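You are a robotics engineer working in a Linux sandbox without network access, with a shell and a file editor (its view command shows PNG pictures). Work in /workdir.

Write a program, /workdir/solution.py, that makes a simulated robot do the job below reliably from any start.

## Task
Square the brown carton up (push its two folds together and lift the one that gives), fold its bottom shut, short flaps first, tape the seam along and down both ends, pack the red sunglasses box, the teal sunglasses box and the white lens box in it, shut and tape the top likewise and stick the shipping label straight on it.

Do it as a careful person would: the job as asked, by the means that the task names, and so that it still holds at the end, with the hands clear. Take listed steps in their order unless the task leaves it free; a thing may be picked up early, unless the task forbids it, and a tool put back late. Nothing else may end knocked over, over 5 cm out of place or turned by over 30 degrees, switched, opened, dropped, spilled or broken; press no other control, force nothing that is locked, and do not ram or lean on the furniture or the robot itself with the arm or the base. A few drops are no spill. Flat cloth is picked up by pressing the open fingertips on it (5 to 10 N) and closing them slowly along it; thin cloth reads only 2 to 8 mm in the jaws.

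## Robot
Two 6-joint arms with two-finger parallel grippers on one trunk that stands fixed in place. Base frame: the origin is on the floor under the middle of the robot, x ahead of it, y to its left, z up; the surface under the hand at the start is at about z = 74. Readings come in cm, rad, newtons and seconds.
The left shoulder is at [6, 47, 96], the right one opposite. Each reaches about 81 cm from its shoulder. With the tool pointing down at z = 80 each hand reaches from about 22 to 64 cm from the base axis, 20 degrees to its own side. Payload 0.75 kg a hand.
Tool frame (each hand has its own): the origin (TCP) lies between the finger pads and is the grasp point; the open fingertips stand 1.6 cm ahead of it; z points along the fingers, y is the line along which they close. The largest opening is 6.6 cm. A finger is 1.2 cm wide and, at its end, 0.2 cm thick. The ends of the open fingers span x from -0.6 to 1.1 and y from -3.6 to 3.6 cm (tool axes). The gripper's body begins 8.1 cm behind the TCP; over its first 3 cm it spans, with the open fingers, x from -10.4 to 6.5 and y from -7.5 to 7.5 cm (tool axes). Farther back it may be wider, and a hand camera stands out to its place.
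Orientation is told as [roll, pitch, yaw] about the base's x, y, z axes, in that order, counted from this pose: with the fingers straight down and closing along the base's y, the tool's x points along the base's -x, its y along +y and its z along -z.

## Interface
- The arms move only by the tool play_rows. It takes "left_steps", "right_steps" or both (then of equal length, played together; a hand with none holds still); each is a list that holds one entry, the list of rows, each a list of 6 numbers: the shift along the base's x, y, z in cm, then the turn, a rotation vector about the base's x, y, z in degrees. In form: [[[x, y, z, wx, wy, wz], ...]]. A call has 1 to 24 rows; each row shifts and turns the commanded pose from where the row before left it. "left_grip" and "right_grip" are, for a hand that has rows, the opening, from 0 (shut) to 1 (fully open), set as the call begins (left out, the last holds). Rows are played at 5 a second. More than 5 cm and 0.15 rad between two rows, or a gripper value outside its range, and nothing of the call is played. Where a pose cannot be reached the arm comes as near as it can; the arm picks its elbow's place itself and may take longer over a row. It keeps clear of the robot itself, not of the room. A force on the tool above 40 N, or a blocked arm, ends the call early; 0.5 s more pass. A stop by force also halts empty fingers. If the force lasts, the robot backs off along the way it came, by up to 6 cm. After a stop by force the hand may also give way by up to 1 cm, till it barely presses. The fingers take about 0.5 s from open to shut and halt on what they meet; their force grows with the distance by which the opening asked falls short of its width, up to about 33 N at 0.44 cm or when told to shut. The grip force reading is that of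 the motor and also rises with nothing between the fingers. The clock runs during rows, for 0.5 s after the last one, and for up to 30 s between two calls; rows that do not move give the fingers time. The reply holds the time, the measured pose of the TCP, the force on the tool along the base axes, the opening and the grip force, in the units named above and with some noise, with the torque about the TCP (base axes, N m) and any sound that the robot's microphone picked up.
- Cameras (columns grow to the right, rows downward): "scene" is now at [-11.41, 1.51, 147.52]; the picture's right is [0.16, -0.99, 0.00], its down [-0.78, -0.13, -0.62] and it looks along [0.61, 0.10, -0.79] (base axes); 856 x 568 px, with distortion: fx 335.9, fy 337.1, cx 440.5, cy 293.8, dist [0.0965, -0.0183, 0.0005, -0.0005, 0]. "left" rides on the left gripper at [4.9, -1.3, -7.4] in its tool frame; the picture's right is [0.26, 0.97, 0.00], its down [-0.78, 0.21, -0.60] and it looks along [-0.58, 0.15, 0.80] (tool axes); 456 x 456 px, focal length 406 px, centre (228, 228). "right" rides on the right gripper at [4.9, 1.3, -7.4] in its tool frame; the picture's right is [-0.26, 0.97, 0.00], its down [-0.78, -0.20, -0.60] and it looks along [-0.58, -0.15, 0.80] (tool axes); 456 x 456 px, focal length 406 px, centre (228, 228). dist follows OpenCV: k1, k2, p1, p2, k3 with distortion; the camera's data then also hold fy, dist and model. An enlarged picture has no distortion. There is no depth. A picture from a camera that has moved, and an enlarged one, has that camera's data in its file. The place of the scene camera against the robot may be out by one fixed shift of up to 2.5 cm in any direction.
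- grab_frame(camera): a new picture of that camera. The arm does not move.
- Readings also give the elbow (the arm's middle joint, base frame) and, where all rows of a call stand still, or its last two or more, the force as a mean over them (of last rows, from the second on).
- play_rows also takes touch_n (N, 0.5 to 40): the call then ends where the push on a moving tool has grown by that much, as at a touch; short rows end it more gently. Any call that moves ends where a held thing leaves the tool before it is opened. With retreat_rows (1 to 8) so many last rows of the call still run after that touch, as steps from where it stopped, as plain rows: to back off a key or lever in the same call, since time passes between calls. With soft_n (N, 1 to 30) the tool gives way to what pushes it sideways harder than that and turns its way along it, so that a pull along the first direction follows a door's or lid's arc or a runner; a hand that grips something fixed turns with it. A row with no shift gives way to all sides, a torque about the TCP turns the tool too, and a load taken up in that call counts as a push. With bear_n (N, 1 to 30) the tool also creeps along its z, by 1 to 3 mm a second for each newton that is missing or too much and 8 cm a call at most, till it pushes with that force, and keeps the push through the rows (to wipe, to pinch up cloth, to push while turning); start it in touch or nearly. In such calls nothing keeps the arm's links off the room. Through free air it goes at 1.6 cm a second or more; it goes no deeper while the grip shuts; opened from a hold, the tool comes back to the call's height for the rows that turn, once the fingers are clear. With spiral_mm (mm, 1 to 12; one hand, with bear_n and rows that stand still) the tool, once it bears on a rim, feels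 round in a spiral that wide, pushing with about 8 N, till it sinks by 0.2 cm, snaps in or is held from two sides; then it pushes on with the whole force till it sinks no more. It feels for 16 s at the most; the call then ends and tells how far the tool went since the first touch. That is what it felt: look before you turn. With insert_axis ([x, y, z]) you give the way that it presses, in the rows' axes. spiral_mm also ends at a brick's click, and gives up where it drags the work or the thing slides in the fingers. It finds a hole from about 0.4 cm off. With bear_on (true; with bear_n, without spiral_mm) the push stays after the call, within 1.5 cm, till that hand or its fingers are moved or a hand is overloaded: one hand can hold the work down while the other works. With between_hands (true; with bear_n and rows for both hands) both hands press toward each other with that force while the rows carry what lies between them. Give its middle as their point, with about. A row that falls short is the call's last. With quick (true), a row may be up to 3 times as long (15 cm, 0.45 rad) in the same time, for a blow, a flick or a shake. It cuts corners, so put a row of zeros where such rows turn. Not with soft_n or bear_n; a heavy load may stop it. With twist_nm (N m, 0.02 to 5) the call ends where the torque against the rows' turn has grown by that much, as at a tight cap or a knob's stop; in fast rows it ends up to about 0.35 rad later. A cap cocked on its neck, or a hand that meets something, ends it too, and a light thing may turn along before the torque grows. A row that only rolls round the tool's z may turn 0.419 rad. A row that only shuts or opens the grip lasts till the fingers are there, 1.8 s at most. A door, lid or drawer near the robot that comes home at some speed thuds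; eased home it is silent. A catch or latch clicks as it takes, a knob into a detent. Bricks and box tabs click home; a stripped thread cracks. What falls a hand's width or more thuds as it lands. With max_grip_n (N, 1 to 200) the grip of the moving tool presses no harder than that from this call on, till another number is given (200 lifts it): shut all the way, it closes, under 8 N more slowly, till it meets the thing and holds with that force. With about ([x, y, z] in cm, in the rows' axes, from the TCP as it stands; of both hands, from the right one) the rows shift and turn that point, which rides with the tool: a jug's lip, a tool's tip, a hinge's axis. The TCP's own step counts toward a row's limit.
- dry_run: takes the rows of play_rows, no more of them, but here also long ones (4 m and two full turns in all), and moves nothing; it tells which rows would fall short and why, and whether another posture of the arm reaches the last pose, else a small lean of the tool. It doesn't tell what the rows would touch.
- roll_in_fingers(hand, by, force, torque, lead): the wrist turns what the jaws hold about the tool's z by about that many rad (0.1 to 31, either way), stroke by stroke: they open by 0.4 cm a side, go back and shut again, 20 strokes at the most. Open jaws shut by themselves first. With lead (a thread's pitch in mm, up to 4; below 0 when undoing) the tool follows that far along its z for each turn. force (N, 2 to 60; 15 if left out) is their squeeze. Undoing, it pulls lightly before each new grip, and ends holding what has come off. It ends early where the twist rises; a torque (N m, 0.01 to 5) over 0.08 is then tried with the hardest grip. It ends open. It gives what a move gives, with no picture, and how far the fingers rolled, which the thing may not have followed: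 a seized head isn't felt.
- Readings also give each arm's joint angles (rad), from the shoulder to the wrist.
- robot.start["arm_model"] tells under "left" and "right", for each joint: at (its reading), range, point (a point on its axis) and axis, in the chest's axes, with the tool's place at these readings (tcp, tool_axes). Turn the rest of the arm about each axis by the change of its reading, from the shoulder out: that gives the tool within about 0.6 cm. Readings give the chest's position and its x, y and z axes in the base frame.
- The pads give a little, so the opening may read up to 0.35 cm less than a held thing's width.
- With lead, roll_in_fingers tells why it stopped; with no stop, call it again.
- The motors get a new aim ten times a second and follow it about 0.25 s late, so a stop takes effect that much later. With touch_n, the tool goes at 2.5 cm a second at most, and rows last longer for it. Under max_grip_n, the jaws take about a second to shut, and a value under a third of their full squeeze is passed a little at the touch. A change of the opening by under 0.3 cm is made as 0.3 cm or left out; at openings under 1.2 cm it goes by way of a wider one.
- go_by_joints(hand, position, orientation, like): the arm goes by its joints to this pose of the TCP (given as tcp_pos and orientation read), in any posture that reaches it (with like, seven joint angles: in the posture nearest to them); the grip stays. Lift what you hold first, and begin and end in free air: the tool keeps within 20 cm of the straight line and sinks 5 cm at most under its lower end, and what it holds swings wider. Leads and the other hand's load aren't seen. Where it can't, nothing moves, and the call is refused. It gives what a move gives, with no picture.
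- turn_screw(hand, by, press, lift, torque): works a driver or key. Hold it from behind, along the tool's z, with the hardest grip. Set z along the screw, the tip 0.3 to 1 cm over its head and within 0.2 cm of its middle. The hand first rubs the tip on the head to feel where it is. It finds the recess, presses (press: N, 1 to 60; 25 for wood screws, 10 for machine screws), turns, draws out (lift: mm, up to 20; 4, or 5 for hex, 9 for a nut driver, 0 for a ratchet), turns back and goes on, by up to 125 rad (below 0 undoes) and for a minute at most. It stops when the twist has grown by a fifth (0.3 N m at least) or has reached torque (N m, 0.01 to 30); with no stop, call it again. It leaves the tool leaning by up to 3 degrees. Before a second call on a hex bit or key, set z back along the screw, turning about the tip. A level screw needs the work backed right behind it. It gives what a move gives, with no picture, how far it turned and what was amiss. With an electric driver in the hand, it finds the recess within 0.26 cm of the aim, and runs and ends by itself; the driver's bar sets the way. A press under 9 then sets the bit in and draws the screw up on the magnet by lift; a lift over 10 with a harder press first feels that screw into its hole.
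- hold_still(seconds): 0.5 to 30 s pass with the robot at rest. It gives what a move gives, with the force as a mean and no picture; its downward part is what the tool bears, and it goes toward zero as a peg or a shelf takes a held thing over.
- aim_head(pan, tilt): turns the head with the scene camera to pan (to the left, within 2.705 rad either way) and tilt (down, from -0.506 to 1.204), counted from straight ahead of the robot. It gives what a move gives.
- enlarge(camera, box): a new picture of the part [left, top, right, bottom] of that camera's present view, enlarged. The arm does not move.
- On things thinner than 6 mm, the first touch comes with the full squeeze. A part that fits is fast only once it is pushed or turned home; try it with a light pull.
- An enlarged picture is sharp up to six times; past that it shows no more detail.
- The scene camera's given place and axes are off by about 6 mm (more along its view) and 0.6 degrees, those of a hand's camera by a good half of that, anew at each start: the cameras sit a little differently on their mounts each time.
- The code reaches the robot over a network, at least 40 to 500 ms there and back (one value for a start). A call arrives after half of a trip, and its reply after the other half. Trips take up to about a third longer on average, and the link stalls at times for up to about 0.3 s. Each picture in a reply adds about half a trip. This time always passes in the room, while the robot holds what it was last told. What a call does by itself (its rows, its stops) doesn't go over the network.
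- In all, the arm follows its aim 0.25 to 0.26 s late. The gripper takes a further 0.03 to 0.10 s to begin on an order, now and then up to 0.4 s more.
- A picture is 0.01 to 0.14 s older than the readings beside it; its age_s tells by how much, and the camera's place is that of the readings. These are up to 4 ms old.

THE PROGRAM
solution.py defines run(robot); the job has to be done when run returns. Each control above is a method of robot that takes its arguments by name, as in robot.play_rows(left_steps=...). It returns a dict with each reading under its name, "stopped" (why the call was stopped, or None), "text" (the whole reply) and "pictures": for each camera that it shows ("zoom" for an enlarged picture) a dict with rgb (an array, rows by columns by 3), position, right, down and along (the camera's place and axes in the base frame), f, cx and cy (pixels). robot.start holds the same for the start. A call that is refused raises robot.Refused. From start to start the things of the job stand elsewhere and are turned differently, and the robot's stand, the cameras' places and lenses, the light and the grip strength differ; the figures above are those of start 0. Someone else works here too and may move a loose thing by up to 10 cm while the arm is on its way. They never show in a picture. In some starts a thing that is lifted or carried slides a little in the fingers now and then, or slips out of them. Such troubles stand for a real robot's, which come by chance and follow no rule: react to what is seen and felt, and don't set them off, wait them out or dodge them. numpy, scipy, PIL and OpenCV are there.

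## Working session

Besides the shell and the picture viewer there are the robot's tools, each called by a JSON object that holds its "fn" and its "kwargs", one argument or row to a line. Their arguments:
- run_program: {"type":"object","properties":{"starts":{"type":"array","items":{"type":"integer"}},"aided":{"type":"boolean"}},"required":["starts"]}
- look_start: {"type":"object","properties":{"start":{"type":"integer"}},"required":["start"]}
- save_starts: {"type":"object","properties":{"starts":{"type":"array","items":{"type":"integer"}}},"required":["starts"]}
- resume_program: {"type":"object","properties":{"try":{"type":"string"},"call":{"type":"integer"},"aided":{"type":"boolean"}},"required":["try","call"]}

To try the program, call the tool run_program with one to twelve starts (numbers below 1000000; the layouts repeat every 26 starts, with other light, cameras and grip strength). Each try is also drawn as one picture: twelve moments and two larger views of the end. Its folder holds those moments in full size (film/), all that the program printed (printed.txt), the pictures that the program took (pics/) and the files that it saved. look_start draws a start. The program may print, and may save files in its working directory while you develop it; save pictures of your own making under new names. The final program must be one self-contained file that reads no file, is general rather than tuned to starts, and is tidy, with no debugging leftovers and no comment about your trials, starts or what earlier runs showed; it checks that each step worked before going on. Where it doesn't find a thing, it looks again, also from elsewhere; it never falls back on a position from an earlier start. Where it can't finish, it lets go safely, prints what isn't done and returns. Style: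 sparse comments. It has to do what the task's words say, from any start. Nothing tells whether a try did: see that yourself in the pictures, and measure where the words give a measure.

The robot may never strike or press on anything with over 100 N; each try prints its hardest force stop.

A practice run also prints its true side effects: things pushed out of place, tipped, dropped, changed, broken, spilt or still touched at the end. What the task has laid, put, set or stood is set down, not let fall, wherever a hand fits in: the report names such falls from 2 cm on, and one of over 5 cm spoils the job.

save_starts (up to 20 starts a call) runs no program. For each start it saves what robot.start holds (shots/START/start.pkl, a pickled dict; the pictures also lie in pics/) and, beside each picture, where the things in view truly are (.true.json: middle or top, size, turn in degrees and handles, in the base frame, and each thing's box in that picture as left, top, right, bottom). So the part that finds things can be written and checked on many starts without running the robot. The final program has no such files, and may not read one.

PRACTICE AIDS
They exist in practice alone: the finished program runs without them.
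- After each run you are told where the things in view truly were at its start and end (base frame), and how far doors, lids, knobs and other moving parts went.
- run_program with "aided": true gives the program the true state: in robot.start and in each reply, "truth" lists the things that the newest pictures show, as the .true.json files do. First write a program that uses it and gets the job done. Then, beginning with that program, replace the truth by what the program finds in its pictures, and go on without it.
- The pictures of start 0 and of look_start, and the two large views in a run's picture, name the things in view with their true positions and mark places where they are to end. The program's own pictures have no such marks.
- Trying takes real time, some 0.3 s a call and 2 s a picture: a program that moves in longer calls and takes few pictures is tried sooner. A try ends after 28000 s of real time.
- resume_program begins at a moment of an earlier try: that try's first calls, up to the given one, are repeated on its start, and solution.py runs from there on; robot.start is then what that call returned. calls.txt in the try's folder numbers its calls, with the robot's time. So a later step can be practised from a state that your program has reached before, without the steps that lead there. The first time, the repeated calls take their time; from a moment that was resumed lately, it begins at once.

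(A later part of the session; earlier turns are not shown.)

```bash
cd /workdir && wc src/*.py dev/log.py
```

```text
   440   2393  17725 src/10_core.py
   217   1385   9703 src/20_things.py
   241   1908  13604 src/30_sight.py
   270   1837  14829 src/40_eye.py
   636   4435  35303 src/50_job.py
   166   1120   8988 src/60_tape.py
    70    455   3694 src/70_label.py
   186    859   8189 src/80_run.py
   139    720   4518 src/base.py
   104    601   5050 dev/log.py
  2469  15713 121603 total
```

```bash
cd /workdir && cat src/50_job.py
```

```text
# ---------------------------------------------------------------- the job

REST = {"left": (vec(27, 52, 108), DOWN), "right": (vec(27, -52, 108), DOWN)}


def slope(R, way):
    """How far the shut fingers' face toward way overhangs (above 0) or slopes back, for each cm of height."""
    edges = np.array([(x, y, -1) for x in (0.16, -0.4) for y in (-0.45, 0.45)]) @ R.T
    return (edges @ way / np.maximum(edges[:, 2], 0.05)).max()


def leading(R, way):
    """The height of the shut fingertips' foremost corner over their lowest."""
    corners = np.array(list(product((-0.55, 0.55), (-0.125, 0.125), [0]))) @ R.T
    return corners[np.argmax(corners @ way), 2] - corners[:, 2].min()


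def arc(pose_at, start, end, step=12.0):
    return [pose_at(t) for t in np.linspace(start, end, int(abs(end - start) / step) + 2)[1:]]


class Job:
    def __init__(self, robot):
        self.rig = Rig(robot)
        self.eye = Eye(self.rig)
        self.near, self.edge = 17.0, 40.0
        self.carton, self.label, self.taped = None, None, 0
        self.items, self.parked, self.packed = {}, set(), set()
        self.done, self.cramped, self.seen = [], False, []

    # ------------------------------------------------------------ moving about

    def around(self, *without):
        """All that the arms have to keep clear of: the stand, the leaflet, the wall with its shelf, and the things."""
        found = [*STAND, block((self.near + 58.5, self.edge - 60, TABLE + 8), turn(EY, 20), (21, 66, 34))]
        found += [block((self.near + x + 20, 0, z), np.eye(3), (40, 300, h)) for x, z, h in ((62, 100, 120), (39, 150, 34))]
        for name, item in self.items.items():
            if name not in without:
                found += item.blocks()
        return found + ([] if "carton" in without or self.carton is None else self.carton.blocks())

    def plan(self, side, options, blocks, gap=0.0, others=None):
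        best = choose(side, options, blocks, gap, others)
        if best is None or best[0] < 0:
            raise NoWay("the %s arm finds no way to work there" % side)
        note("plan", side, round(best[0], 2), best[-1] if isinstance(best[-1], tuple) else "")
        return best[1] if len(best) == 2 else best[1:]

    def station(self, height):
        """Where the carton stands to be shut and taped."""
        return Carton(vec(max(PLACE[0], self.near + 11), PLACE[1], height), heading(SEAM))

    @property
    def packing_place(self):
        x = max(33, self.near + 11)
        return Carton(vec(x, 47 - np.sqrt(55.5 ** 2 - (x - 6) ** 2), ON_BOTTOM), heading(-60))

    def enter(self, side, path, gap=None):
        self.rig.travel(side, path, self.around(), gap)

    def approach(self, paths, gap):
        """Brings the hands to the start of their paths, and makes sure that the carton is still where it was."""
        for side, path in paths.items():
            self.enter(side, path, gap)
        if self.eye.carton_moved(self.carton):
            raise Trouble("the carton has been moved")

    def expect(self, kind, angle):
        self.carton.flaps.update({flap: max(t, angle) for flap, t in self.carton.flaps.items() if flap[0] == kind})

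    def pinch(self, poses):
        """Shuts the fingers on flaps while the hands go to these poses."""
        rig = self.rig
        rig.move(poses, speed=4, gaps=dict.fromkeys(poses, 0), max_grip_n=200)
        rig.move(poses)
        note("pinch", [rig.gap(side) for side in poses])
        self.eye.show("pinched")
        if min(rig.gap(side) for side in poses) < 0.1:
            raise Trouble("the fingers have missed a flap")

    def rest(self, *sides):
        for side in sides or SIDES:
            self.enter(side, [REST[side]])

    def peek(self, side, target, toward=EZ, far=32):
        """The view of a hand's camera onto a point, from about this direction."""
        k = 1 if side == "left" else -1
        lens, sight = vec(4.9, -1.3 * k, -7.4), tool(vec(-0.58, 0.15 * k, 0.8), EY)
        options = []
        for (yaw, tilt), roll in product([(0, 0), *product(range(0, 360, 60), (0.2, 0.5))], range(0, 360, 45)):
            R = tool(-toward - tilt * heading(yaw), heading(roll))
            options.append((3 * tilt, [(target - far * R[:, 2] - R @ sight.T @ lens, R @ sight.T)]))
        self.enter(side, self.plan(side, options, self.around(), OPEN), OPEN)
        return self.eye.hand(side)

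    def views(self, side):
        """The scene camera's view, and then others from a hand over its half of the table."""
        yield self.eye.scene()
        for x, y in product((14, 34), (14, 36) if side == "left" else (92, 70)):
            try:
                yield self.peek(side, vec(self.near + x, self.edge - y, TABLE), far=40)
            except NoWay:
                continue

    def find(self, side, what, finder):
        for view in self.views(side):
            found = finder(view)
            if found:
                return found
        raise Trouble("%s isn't to be seen" % what)

    def find_gun(self):
        self.items["gun"] = self.find("right", "the tape gun", self.eye.gun)

    def find_label(self):
        self.label = self.find("left", "the label", self.eye.label_on_feeder)
        self.items["feeder"] = Item(self.label.at(1.4, 0, 0), self.label.yaw, FEEDER)

    def find_boxes(self):
        K, missing = self.carton, set(BOXES) - self.packed
        avoid = [self.items[name].block(1.5) for name in ("gun", "feeder")] + [block(K.middle, K.axes, (24, 17, 11))] * (not K.lies)

        def finder(view):
            found = self.eye.boxes(view, sorted(missing), avoid, K)
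            self.items.update(found)
            missing.difference_update(found)
            return not missing

        self.find("left", "a box", finder)

    # ------------------------------------------------------------ the boxes

    def reach_down(self, side, pose, height):
        """Lowers the open hand onto a thing; if it meets something on the way it goes back up."""
        rig = self.rig
        rig.move({side: shifted(pose, height * EZ)}, speed=6)
        rig.settle(side, pose[0] + height * EZ)
        rig.touch(side, (pose[0][2] + 0.5 - rig.pose(side)[0][2]) * EZ, 9)
        note("reach", rig.pose(side)[0] - pose[0])
        return rig.pose(side)[0][2] < pose[0][2] + 1.1

    def take(self, name, side, grasp):
        """Takes a box and lifts it."""
        rig, item = self.rig, self.items[name]
        self.enter(side, [item.held(grasp, lift) for lift in (7, 0)], OPEN)
        if self.reach_down(side, item.held(grasp), 5.5) and not self.eye.box_moved(name, item):
            rig.grip(side, 0, max_grip_n=10)
            rig.grip(side, 0)
            note("gap", name, rig.gap(side))
            if 3.3 < rig.gap(side) < item.size[1] + 1.4:
                rig.nudge(side, 8 * EZ, speed=10)
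                rig.load[side] = self.items.pop(name).balls(grasp)
                return
            rig.grip(side, OPEN)
        rig.nudge(side, 8 * EZ, speed=6)
        raise Trouble("the %s box isn't where it was" % name)

    def set_down(self, side, pose):
        """Lowers what the hand holds until it is borne, and lets go."""
        rig = self.rig
        rig.move({side: shifted(pose, 1.8 * EZ)}, speed=5)
        rig.touch(side, (pose[0][2] - 1.5 - rig.pose(side)[0][2]) * EZ)
        note("set down", rig.pose(side)[0] - pose[0])
        rig.grip(side, OPEN)
        rig.load[side] = np.zeros((0, 4))

    def handy(self, name, item, room=1.2):
        """Whether the left hand could take a box from there with the carton standing ready for it."""
        blocks = self.around(name, "carton") + self.packing_place.blocks()
        return any(merit("left", [item.held(grasp, 7), item.held(grasp)], blocks, OPEN, floor=room) > room
                   for grasp in (tip(-0.2 * EZ, leaning(flip, lean)) for flip in (0, 180) for lean in ((40, 30) if name == "white" else (0,))))

    def spare_places(self, name, zones, reach):
        """Free places on the table for a box, the best first."""
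        item, found = self.items[name], []
        others = [b for n, i in self.items.items() if n != name for b in i.blocks()] + self.carton.blocks()
        for x, y, yaw in product(np.arange(self.near + 2, 60, 1.5), np.arange(self.edge - 2.5, -6, -1.5), range(0, 180, 15)):
            spot = Item((x, y), yaw, item.size)
            rim, far = spot.outline(), norm(spot.centre[:2] - SHOULDER["left"][:2])
            if far < reach and rim[:, 0].min() > max(self.near, 22) and rim[:, 1].max() < self.edge and all(distance(rim, b).min() > 0 for b in zones):
                room = min(distance(rim, b).min() for b in others)
                found += [(max(0, far - 50) / 6 - min(room, 3.5) - rim[:, 1].min() / 8 + rim[:, 0].max() / 30, spot)] * int(room > 1.6)
        return sorted(found, key=lambda s: s[0])

    def park(self, name, zones):
        """Moves a box out of the zones, to where the left hand can take it from above; failing that, nearer to that hand."""
        item, blocks, rig = self.items[name], self.around(name), self.rig
        holds = []
        for side, (cost, grasp) in product(SIDES, item.grasps(skew=True)):
            m = merit(side, [item.held(grasp, 7), item.held(grasp)], blocks, OPEN, floor=0)
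            holds += [(cost - min(m, 1.2) + 0.5 * (side == "right"), side, grasp)] * int(m > 0)
        holds.sort(key=lambda h: h[0])
        best, far = None, norm(item.centre[:2] - SHOULDER["left"][:2])
        for final in (True, False) if holds else ():
            for cost, spot in self.spare_places(name, zones * final, 57 if final else min(66, far - 5))[::3]:
                if best is not None and cost + holds[0][0] > best[0] or final and not self.handy(name, spot):
                    continue
                for (more, side, grasp), half in product(holds[:10] + holds[10::6], (0, 180)):
                    goal = Item(spot.centre, spot.yaw + half, item.size)
                    total = cost + more + abs(wrap(goal.yaw - item.yaw)) / 300
                    if (best is None or total < best[0]) and merit(side, [goal.held(grasp, 7), goal.held(grasp)], blocks, OPEN, floor=0.5) > 0.5:
                        best = total, side, grasp, goal
            if best:
                break
        else:
            raise NoWay("no room for the %s box" % name)
        _, side, grasp, goal = best
        note("park", name, side, grasp[1][:, 2] @ item.axes.T @ item.axes, goal.centre, goal.yaw)
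        self.take(name, side, grasp)
        self.enter(side, [goal.held(grasp, 7), goal.held(grasp)])
        self.set_down(side, goal.held(grasp))
        rig.nudge(side, 8 * EZ)
        self.items[name] = goal
        self.parked |= {name} if final else set()
        self.rest(side)

    def pack(self, name, lane):
        """Lays a long box beside a long wall (lane 1 or -1) at the left end, or the short one (lane 0) at the right end.

        The hand only fits the middle of the carton, so the long boxes go in tilted."""
        K, rig, item = self.carton, self.rig, self.items[name]
        a = K.a * (1 if K.a[1] < 0 else -1)
        way, side = (-a, lane * np.cross(EZ, a)) if lane else (a, np.cross(EZ, a))
        tilt, half = 21 * abs(lane), item.size / 2
        floor = level(K.middle, TABLE + 2 * K.BOARD + half[2] * cos(tilt) + half[1] * sin(tilt)) + 10.9 * sin(tilt) * side
        far, low = K.LONG - half[0], 1.5 if lane else 5.5
        stations = [(2 if lane else 0, 20.5), (far - 2, low), (far + 0.5, low), (far + 0.5, 0)]
        inner = K.blocks() + [block(level(K.middle - 4 * a, TABLE), K.axes, (16, 17, 10))] * (lane == 0)
        options = []
        for (cost, grasp), flip in product(item.grasps(), (0, 180)):
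            A = turn(np.cross(side, EZ), tilt) @ turn(EZ, azimuth(a) + flip)
            inside = [(floor + d * way + z * EZ + A @ grasp[0], A @ grasp[1]) for d, z in stations]
            room = min(clearance(arm_balls("left", *pose, OPEN), inner) for pose in between([shifted(pose, -0.5 * way) for pose in inside]))
            if room > -0.8 and merit("left", [item.held(grasp, 7), item.held(grasp)], self.around(name), OPEN, floor=0.3) > 0.3:
                options.append((cost / 2 - 3 * min(room, 0.8), inside, grasp, (round(room, 1), grasp[1][:, 2].round(2), flip)))
        path, grasp, _ = self.plan("left", options, self.around(name, "carton"), OPEN)
        self.take(name, "left", grasp)
        self.enter("left", path)
        self.eye.show("over carton")
        rig.move({"left": path[1]}, speed=6)
        rig.settle("left", path[1][0])
        rig.nudge("left", 2.5 * way, speed=3)
        self.eye.show("inside")
        for dodge in (0, 1.2, -2.4):
            if dodge:
                rig.nudge("left", 2 * EZ + dodge * side)
            down = path[3][0][2] - 1.5 - rig.pose("left")[0][2]
            rig.touch("left", down * EZ + 0.8 * way)
            note("set down", (rig.pose("left")[0] - path[3][0]) @ np.c_[way, side, EZ])
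            if rig.pose("left")[0][2] < path[3][0][2] + 1.3:
                break
        rig.grip("left", OPEN)
        rig.load["left"] = np.zeros((0, 4))
        rig.move({"left": [shifted(rig.aim["left"], 6 * EZ), shifted(path[0], 1 * EZ)]}, speed=8)

    # ------------------------------------------------------------ the flat carton

    def flat_spot(self):
        """The nearest place for the flat carton from which it can be opened and taken up."""
        K, fixed, spots = self.carton, self.around("carton", *BOXES), []
        hands = np.array([(x, y, 1) for x in (-31, -27, -23, 23, 26, 28) for y in (-5.5, -2.5, 0.5)])
        for dx, dy, twist in product(range(-8, 17, 2), range(-4, 17, 2), range(-10, 36, 5)):
            way = [Item(K.middle + t * vec(dx, dy, 0), K.yaw + t * twist, FLAT) for t in (0.5, 1)]
            goal, moved = way[1], np.hypot(dx, dy) + abs(twist) / 4
            room, elbowroom = (min(distance(points, b).min() for b in fixed) for points in (np.vstack([w.outline() for w in way]), goal.centre + hands @ goal.axes.T))
            lacks = vec(np.interp(goal.yaw, [-100, -65], [48, 39]) - goal.centre[0], norm(level(goal.at(-20.5, -2.5, 0) - SHOULDER["left"], 0)) - 69,
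                        1 - elbowroom, (abs(goal.yaw + 82) - 25) / 4)
            cost = np.maximum(lacks, 0).sum() * 3
            if moved:
                cost += 1.5 + moved / 8 + np.clip(lacks + 2, 0, 2).sum() / 2 + 3 * max(0, 2 - room) + 6 * (room < 0.5)
            spots.append((cost, moved > 0, goal))
        return min(spots, key=lambda s: s[0])[1:]

    def work_zones(self):
        W, P = self.station(TABLE), self.packing_place
        return [block(W.middle + EY, W.axes, (31, 27, 20)), block(level(P.middle, TABLE), P.axes, (28.5, 21.5, 20))]

    def make_room(self, goal):
        K = self.carton
        zones = [goal.block(2), block(goal.at(-27, -2.5, 0), goal.axes, (14, 15, 20)), *self.work_zones()]
        if norm(level(goal.centre - K.middle, 0)) > 1:
            zones.append(Item((K.middle + goal.centre) / 2, (K.yaw + goal.yaw) / 2, FLAT).block(2))
< truncated lines 285-377 >
...eft[2], rig.aim["left"][0] - left[1][0] + 0.4 * a)
        rig.move({"right": lifting(48)}, speed=5)
        rig.move({"right": lifting(60), "left": late}, speed=5)
        rig.move({"right": arc(lifting, 60, 86)}, speed=5)
        self.eye.show("opened")
        rig.wait(10)
        rig.move({"right": arc(lifting, 86, 24)}, speed=8)
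        rig.move({"right": [shifted(lifting(14), 5 * a + EZ), shifted(lifting(14), 6 * a + 10 * EZ)]}, speed=8)
        self.carton = Carton.lying(K.foot, K.yaw, 24)
        self.done.append("open")

    def stand_up(self, goals):
        """Takes the lying carton by its upper flap and stands it on end at one of the goals. A thin tube is first raised against the left fingers."""
        K, rig = self.carton, self.rig
        a, n, out, thin = K.a, K.up, 5.8, K.corner < 65
        foot = K.foot + thin * min(0.0, (rig.tip("left") - K.foot) @ a + 12.5) * a
        high = TABLE + (30.5 if thin else 26.5)
        options = []
        for goal, dip, aside, k, along in product(goals, range(12, 70, 8), range(-15, 61, 15), (1, -1), (-5,) if thin else (0, 4, 8)):
            flat = tool(turn(EZ, aside) @ -n, k * EZ)

            def held(t, dip, rise=0.0):
                crease = Carton.lying(foot, K.yaw, t).on_flap("long", 1, 0, 0, along) + (rise - 0.2) * EZ
                return crease + out * (cos(dip) * n + sin(dip) * EZ), turn(a, -dip) @ flat

            grip, R = K.on_flap("long", 1, 0, out, along) - 0.2 * EZ, turn(a, -dip) @ flat
            grip[2] = max(grip[2], TABLE + 1.2 - 1.6 * R[2, 2] + 3.6 * abs(R[2, 1]) + 0.55 * abs(R[2, 0]))
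            stood = goal.on_flap("long", 1, 0, out, along), goal.axes @ K.axes.T @ flat
            raising = [held(36, (dip + 16) / 2), held(50, 16), held(65, 12, 0.5), held(84, 12, 1)] if thin else [held(K.corner, dip)]
            swung = level(raising[-1][0] + 0.3 * (stood[0] - raising[-1][0]), high), turn(a, -50) @ flat
            path = [(grip + 4.6 * n + 7 * EZ, R), (grip + 4.6 * n, R), (grip, R), held(K.corner, dip), *raising,
                    shifted(raising[-1], 5 * EZ), swung, (level(stood[0], high), stood[1]), shifted(stood, 2.5 * EZ), stood]
            options.append((dip / 12 + abs(aside) / 120 + along / 15 + goals.index(goal) / 4, path, goal, (dip, aside, k, along, goal.middle, goal.yaw)))
        path, goal, _ = self.plan("right", options, self.around("carton"), OPEN)
        self.approach({"right": path}, OPEN)
        rig.move({"right": path[1]}, speed=7)
        rig.settle("right", path[1][0])
        lag = rig.aim["right"][0] - path[1][0]
        rig.move({"right": shifted(path[2], lag)}, speed=5)
        self.eye.show("before pinch")
        self.pinch({"right": shifted(path[3], lag)})
        if thin:
            rig.move({"right": path[4:-5]}, speed=6)
            rig.wait(3)
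            self.eye.show("raised")
            rig.move({"left": [shifted(rig.aim["left"], 1.5 * EZ - a), shifted(rig.aim["left"], 10 * EZ - 8 * a)], "right": path[-5]})
            self.rest("left")
        rig.move({"right": path[-5:-2]}, speed=10, turning=25)
        self.eye.show("hanging")
        rig.move({"right": path[-2]}, speed=6)
        rig.touch("right", -4.5 * EZ)
        self.eye.show("standing")
        rig.grip("right", 3.0)
        rig.move({"right": backed(rig.aim["right"], 7)})
        self.carton = goal

    # ------------------------------------------------------------ the flaps

    def ends(self, kind, K=None):
        """Which of two opposite flaps falls to which hand."""
        K = K or self.carton
        k = max((-1, 1), key=lambda k: K.hinge(kind, k)[0][1] - 0.3 * K.hinge(kind, k)[0][0])
        return {"left": (kind, k), "right": (kind, -k)}

    def pair(self, options, blocks, gap):
        """Paths for both hands that keep clear of each other; options gives those of one hand."""
        plans = []
        for first, second in (SIDES, SIDES[::-1]):
            one = choose(first, options(first), blocks, gap)
            two = choose(second, options(second), blocks, gap, [arm_balls(first, *pose, gap) for pose in one[1]])
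            plans.append((min(one[0], two[0]), {first: one[1:], second: two[1:]}))
            if plans[-1][0] > 0.8:
                break
        room, plan = max(plans, key=lambda p: p[0])
        note("pair", round(room, 2), [plan[s][-1] for s in SIDES])
        if room < -0.3:
            raise NoWay("the arms find no way to work together there")
        return plan

    def square(self, goal):
        """Takes the open tube by its short flaps, bends its corners past square if it is still thin, and sets it down square."""
        K, rig, flaps = self.carton, self.rig, self.ends("short")
        yaw, over, error = K.yaw + wrap(goal.yaw - K.yaw, 180), K.corner < 72, np.clip(K.corner - 90, -12, 12)
        error *= not over and abs(error) > 4

        def stage(t, corner, lift):
            middle = level(K.middle + t * (goal.middle - K.middle), K.middle[2] + lift)
            return Carton(middle, heading(K.yaw + t * (yaw - K.yaw)), EZ, corner)

        high = 5 if norm(level(goal.middle - K.middle, 0)) + abs(yaw - K.yaw) / 5 > 3 or over else 1.5
        stages = [stage(0, K.corner, 0), stage(0, K.corner, high)]
        if over:
            stages += [stage(0, c, high) for c in np.linspace(K.corner, 134, 6)[1:]] + [stage(0.2, 110, high)]
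        stages += [stage(t, 90 - error, high) for t in (0.5, 1)] + [stage(1, 90 - error, 0)]

        def options(side):
            for lean, aside, q in product((0, 8, 16), range(-40, 41, 10), (1, -1)):
                path = []
                for C in stages:
                    _, u, half = C.hinge(*flaps[side])
                    R = tool(sin(lean) * u - cos(lean) * EZ + np.tan(np.radians(aside)) * unit(half), q * (cos(lean) * u + sin(lean) * EZ))
                    path.append((C.on_flap(*flaps[side], -lean, 6.9) + 0.18 * u, R))
                astride = tip(K.on_flap(*flaps[side], K.flaps[flaps[side]], 5.3) + 0.4 * K.hinge(*flaps[side])[1], path[0][1])
                yield lean / 16 + abs(aside) / 60, [shifted(astride, 6 * EZ), astride] + path + [backed(path[-1], 5.5)], (lean, aside, q)

        plan = self.pair(options, self.around("carton"), 4.0)
        paths = {s: plan[s][0] for s in SIDES}
        self.approach(paths, 5.0)
        rig.move({s: paths[s][1] for s in SIDES}, speed=5)
        for s in SIDES:
            rig.settle(s, paths[s][1][0])
        self.pinch({s: shifted(paths[s][2], rig.aim[s][0] - paths[s][1][0]) for s in SIDES})
        if over:
            rig.move({s: paths[s][3:9] for s in SIDES}, speed=8, turning=25)
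            rig.wait(10)
            self.eye.show("over")
        rig.move({s: paths[s][9 if over else 3:-2] for s in SIDES}, speed=8, turning=25)
        self.eye.show("carried")
        rig.move({s: paths[s][-2] for s in SIDES}, speed=4)
        self.eye.show("down")
        rig.move({s: rig.aim[s] for s in SIDES}, gaps=dict.fromkeys(SIDES, 4.5))
        rig.move({s: paths[s][-1] for s in SIDES})
        self.carton = stage(1, 90, 0)

    def fold(self):
        """Folds the short flaps against each other with the outer fingers' pads, so that the carton stays put."""
        K, rig, flaps, end, gap = self.carton, self.rig, self.ends("short"), 80, 5.0
        blocks = self.around("carton") + [K.flap(*f, t) for f, t in K.flaps.items() if f[0] == "long"]

        def options(side):
            flap = flaps[side]
            _, u, half = K.hinge(*flap)
            for lean, aside, q in product((10, 20, 30), range(-50, 51, 10), (1, -1)):
                R = tool(-EZ + np.tan(np.radians(lean)) * u + np.tan(np.radians(aside)) * unit(half), q * u)

                def pose(t, gap=gap, back=0.0, R=R, q=q):
                    return tip(K.on_flap(*flap, t, 6.3) - back * u + gap / 2 * q * R[:, 1], R)

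                ready = pose(K.flaps[flap], OPEN, 2.2)
                yield abs(aside) / 100 + abs(lean - 20) / 30, [shifted(ready, 5.5 * EZ), ready, pose(45), pose(end)], pose, (lean, aside, q)

        plan = self.pair(options, blocks, gap)
        pose, start = {s: plan[s][1] for s in SIDES}, {s: K.flaps[flaps[s]] for s in SIDES}
        self.approach({s: plan[s][0] for s in SIDES}, OPEN)
        rig.move({s: plan[s][0][1] for s in SIDES}, speed=6)
        rig.move({s: shifted(pose[s](start[s], back=0.3), 0.4 * EZ) for s in SIDES}, speed=3, gaps=dict.fromkeys(SIDES, gap))
        rig.move({s: [pose[s](t) for t in np.linspace(start[s], end, 10)[1:]] for s in SIDES}, speed=3)
        rig.wait(5)
        rig.move({s: [pose[s](60), pose[s](35, back=1), shifted(pose[s](10, back=1), 4 * EZ)] for s in SIDES}, speed=6)
        self.expect("short", 48)

    def tuck(self, end):
        """Bends both short flaps far into the carton, so that they stay nearly shut."""
        K, rig, flaps = self.carton, self.rig, self.ends("short")
        blocks = self.around("carton") + [K.flap(*f, t) for f, t in K.flaps.items() if f[0] == "long"]

        def options(side):
            flap = flaps[side]
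            _, u, half = K.hinge(*flap)
            for lean, aside, roll in product((10, 17, 24), range(-20, 21, 10), range(0, 360, 15)):
                R = tool(-EZ + np.tan(np.radians(lean)) * u + np.tan(np.radians(aside)) * unit(half), half) @ turn(EZ, roll)
                for along in (-2, 0, 2):
                    path = [tip(K.on_flap(*flap, t, 5.6, along), R) for t in (K.flaps[flap], 75, 95, 115, end)]
                    yield abs(aside) / 60 + abs(lean - 17) / 30 + abs(along) / 5, [shifted(path[0], 4 * EZ - u)] + path, (lean, aside, roll, along)

        plan = self.pair(options, blocks, 0.0)
        paths = {s: plan[s][0] for s in SIDES}
        self.approach(paths, 0)
        rig.move({s: paths[s][1:] for s in SIDES}, speed=4)
        self.eye.show("tucked")
        for s in SIDES:
            rig.settle(s, paths[s][-1][0])
        rig.wait(12)
        self.eye.show("held")
        rig.move({s: paths[s][-2::-1] + [backed(paths[s][0], 4)] for s in SIDES}, speed=7)
        self.expect("short", 76)
        self.done.append("tuck")

    def pinches(self, side, m):
        """Ways to pinch a long flap near the end that falls to this hand, and to bend it in and back."""
        K = self.carton
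        k, u = self.ends("short")[side][1], K.hinge("long", m)[1]
        blocks = [K.flap("long", -m, K.flaps["long", -m]), block(K.middle, K.axes, (24, 17, 9))]
        for aside, along, q in product(range(20, 71, 10), (7, 9), (1, -1)):
            path, room = [], 1.5
            for t in np.maximum((0, 14, 28, 40, 56, 72, 56, 40), K.flaps["long", m]):
                normal = cos(t) * u - sin(t) * EZ
                z = -cos(aside) * (sin(t) * u + cos(t) * EZ) - sin(aside) * k * K.a
                path.append((K.on_flap("long", m, t, 6.6, k * (along + sin(aside))) + 0.18 * normal, tool(z, q * normal)))
                room = min(room, clearance(arm_balls(side, *path[-1], 1.0), blocks))
            if room > 0:
                yield abs(aside - 45) / 50 - room, [backed(path[0], 7)] + path + [backed(path[-1], 7)], (aside, along, q, round(room, 1))

    def wedges(self, m):
        """Ways to put the open fingers between the short flaps, clear of the long flap that is to be bent."""
        K = self.carton
        for (lean, across), aside in product(((15, 1.8), (22, 2.5), (30, 3.6)), (-10, 0, 10)):
            R = tool(sin(lean) * m * K.b - cos(lean) * EZ + sin(aside) * K.a, K.a)
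            down = tip(K.top + across * m * K.b - 3.3 * EZ, R if R[:, 0] @ K.b * m < 0 else R @ turn(EZ, 180))
            yield abs(aside) / 15 + abs(lean - 24) / 20, [shifted(down, 14 * EZ - 2 * m * K.b), shifted(down, 8 * EZ - 0.3 * m * K.b), down]

    def bend_long(self, which, wedged):
        """Bends one of the long flaps in. The first would jam on the short flaps if the other hand did not wedge them down."""
        rig, fixed, plans = self.rig, self.around("carton"), []
        for (side, other), m in product((SIDES, SIDES[::-1]), which):
            room, wedge, away = 2.0, None, [arm_balls(other, *REST[other])]
            if wedged:
                room, wedge = choose(other, self.wedges(m), fixed, OPEN)
                away = [np.vstack([arm_balls(other, *pose, OPEN) for pose in wedge])] * 5 + away
            pinch = choose(side, self.pinches(side, m), fixed, 3.0, away)
            if pinch:
                note(side, m, round(room, 2), round(pinch[0], 2), pinch[2])
                plans.append((min(room, pinch[0]) + min(pinch[2][3], 1), side, other, m, wedge, pinch[1]))
        if not plans or max(p[0] for p in plans) < 0:
            raise NoWay("no hand can take a long flap")
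        _, side, other, m, wedge, pinch = max(plans, key=lambda p: p[0])
        self.enter(other, wedge or [REST[other]], OPEN)
        self.approach({side: pinch}, 5.0)
        rig.move({side: pinch[1]}, speed=5)
        rig.settle(side, pinch[1][0])
        self.pinch({side: rig.aim[side]})
        if wedged:
            rig.move({other: wedge[1:]}, speed=5)
            rig.settle(other, wedge[2][0])
        rig.move({side: [shifted(pose, -0.4 * EZ) for pose in pinch[2:5]]}, speed=4, turning=15)
        self.eye.show("started")
        if wedged:
            rig.move({other: wedge[1::-1]}, speed=8)
            self.rest(other)
        rig.move({side: [shifted(pose, -0.4 * EZ) for pose in pinch[5:7]]}, speed=4, turning=15)
        rig.wait(10)
        self.eye.show("held")
        rig.move({side: pinch[7:9]}, speed=5, turning=20)
        rig.grip(side, 2.5)
        rig.move({side: pinch[9]})
        self.carton.flaps["long", m] = 39.0
        self.expect("short", 85)

    def press_long(self):
        """Presses both long flaps shut for a while, after which one hand can hold them."""
        K, rig, flaps = self.carton, self.rig, self.ends("long")
        near = -np.sign(K.a[0]) * K.a * np.clip(K.hinge(*flaps["left"])[0][0] - 43, 0, 4)

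        def options(side):
            flap = flaps[side]
            _, u, half = K.hinge(*flap)
            for lean, aside, roll in product((10, 20, 30, 40), range(-40, 41, 20), range(0, 360, 30)):
                R = tool(-EZ + np.tan(np.radians(lean)) * u + np.tan(np.radians(aside)) * unit(half), half) @ turn(EZ, roll)
                path = [tip(K.on_flap(*flap, t, 6.2) + near, R) for t in (min(30, K.flaps[flap]), 55, 72, 90)]
                yield abs(aside) / 80 + abs(lean - 30) / 30, [shifted(path[0], 6 * EZ - u)] + path, (lean, aside, roll)

        plan = self.pair(options, self.around("carton"), 0.0)
        paths = {s: plan[s][0] for s in SIDES}
        self.approach(paths, 0)
        rig.move({s: paths[s][1:-1] + [shifted(paths[s][-1], -1.5 * EZ)] for s in SIDES}, speed=4)
        self.eye.show("pressed")
        rig.wait(12)
        rig.move({s: paths[s][-2::-1] for s in SIDES}, speed=7)
        K.flaps.update({flap: 53.0 for flap in flaps.values()})
        self.done.append("press")
```

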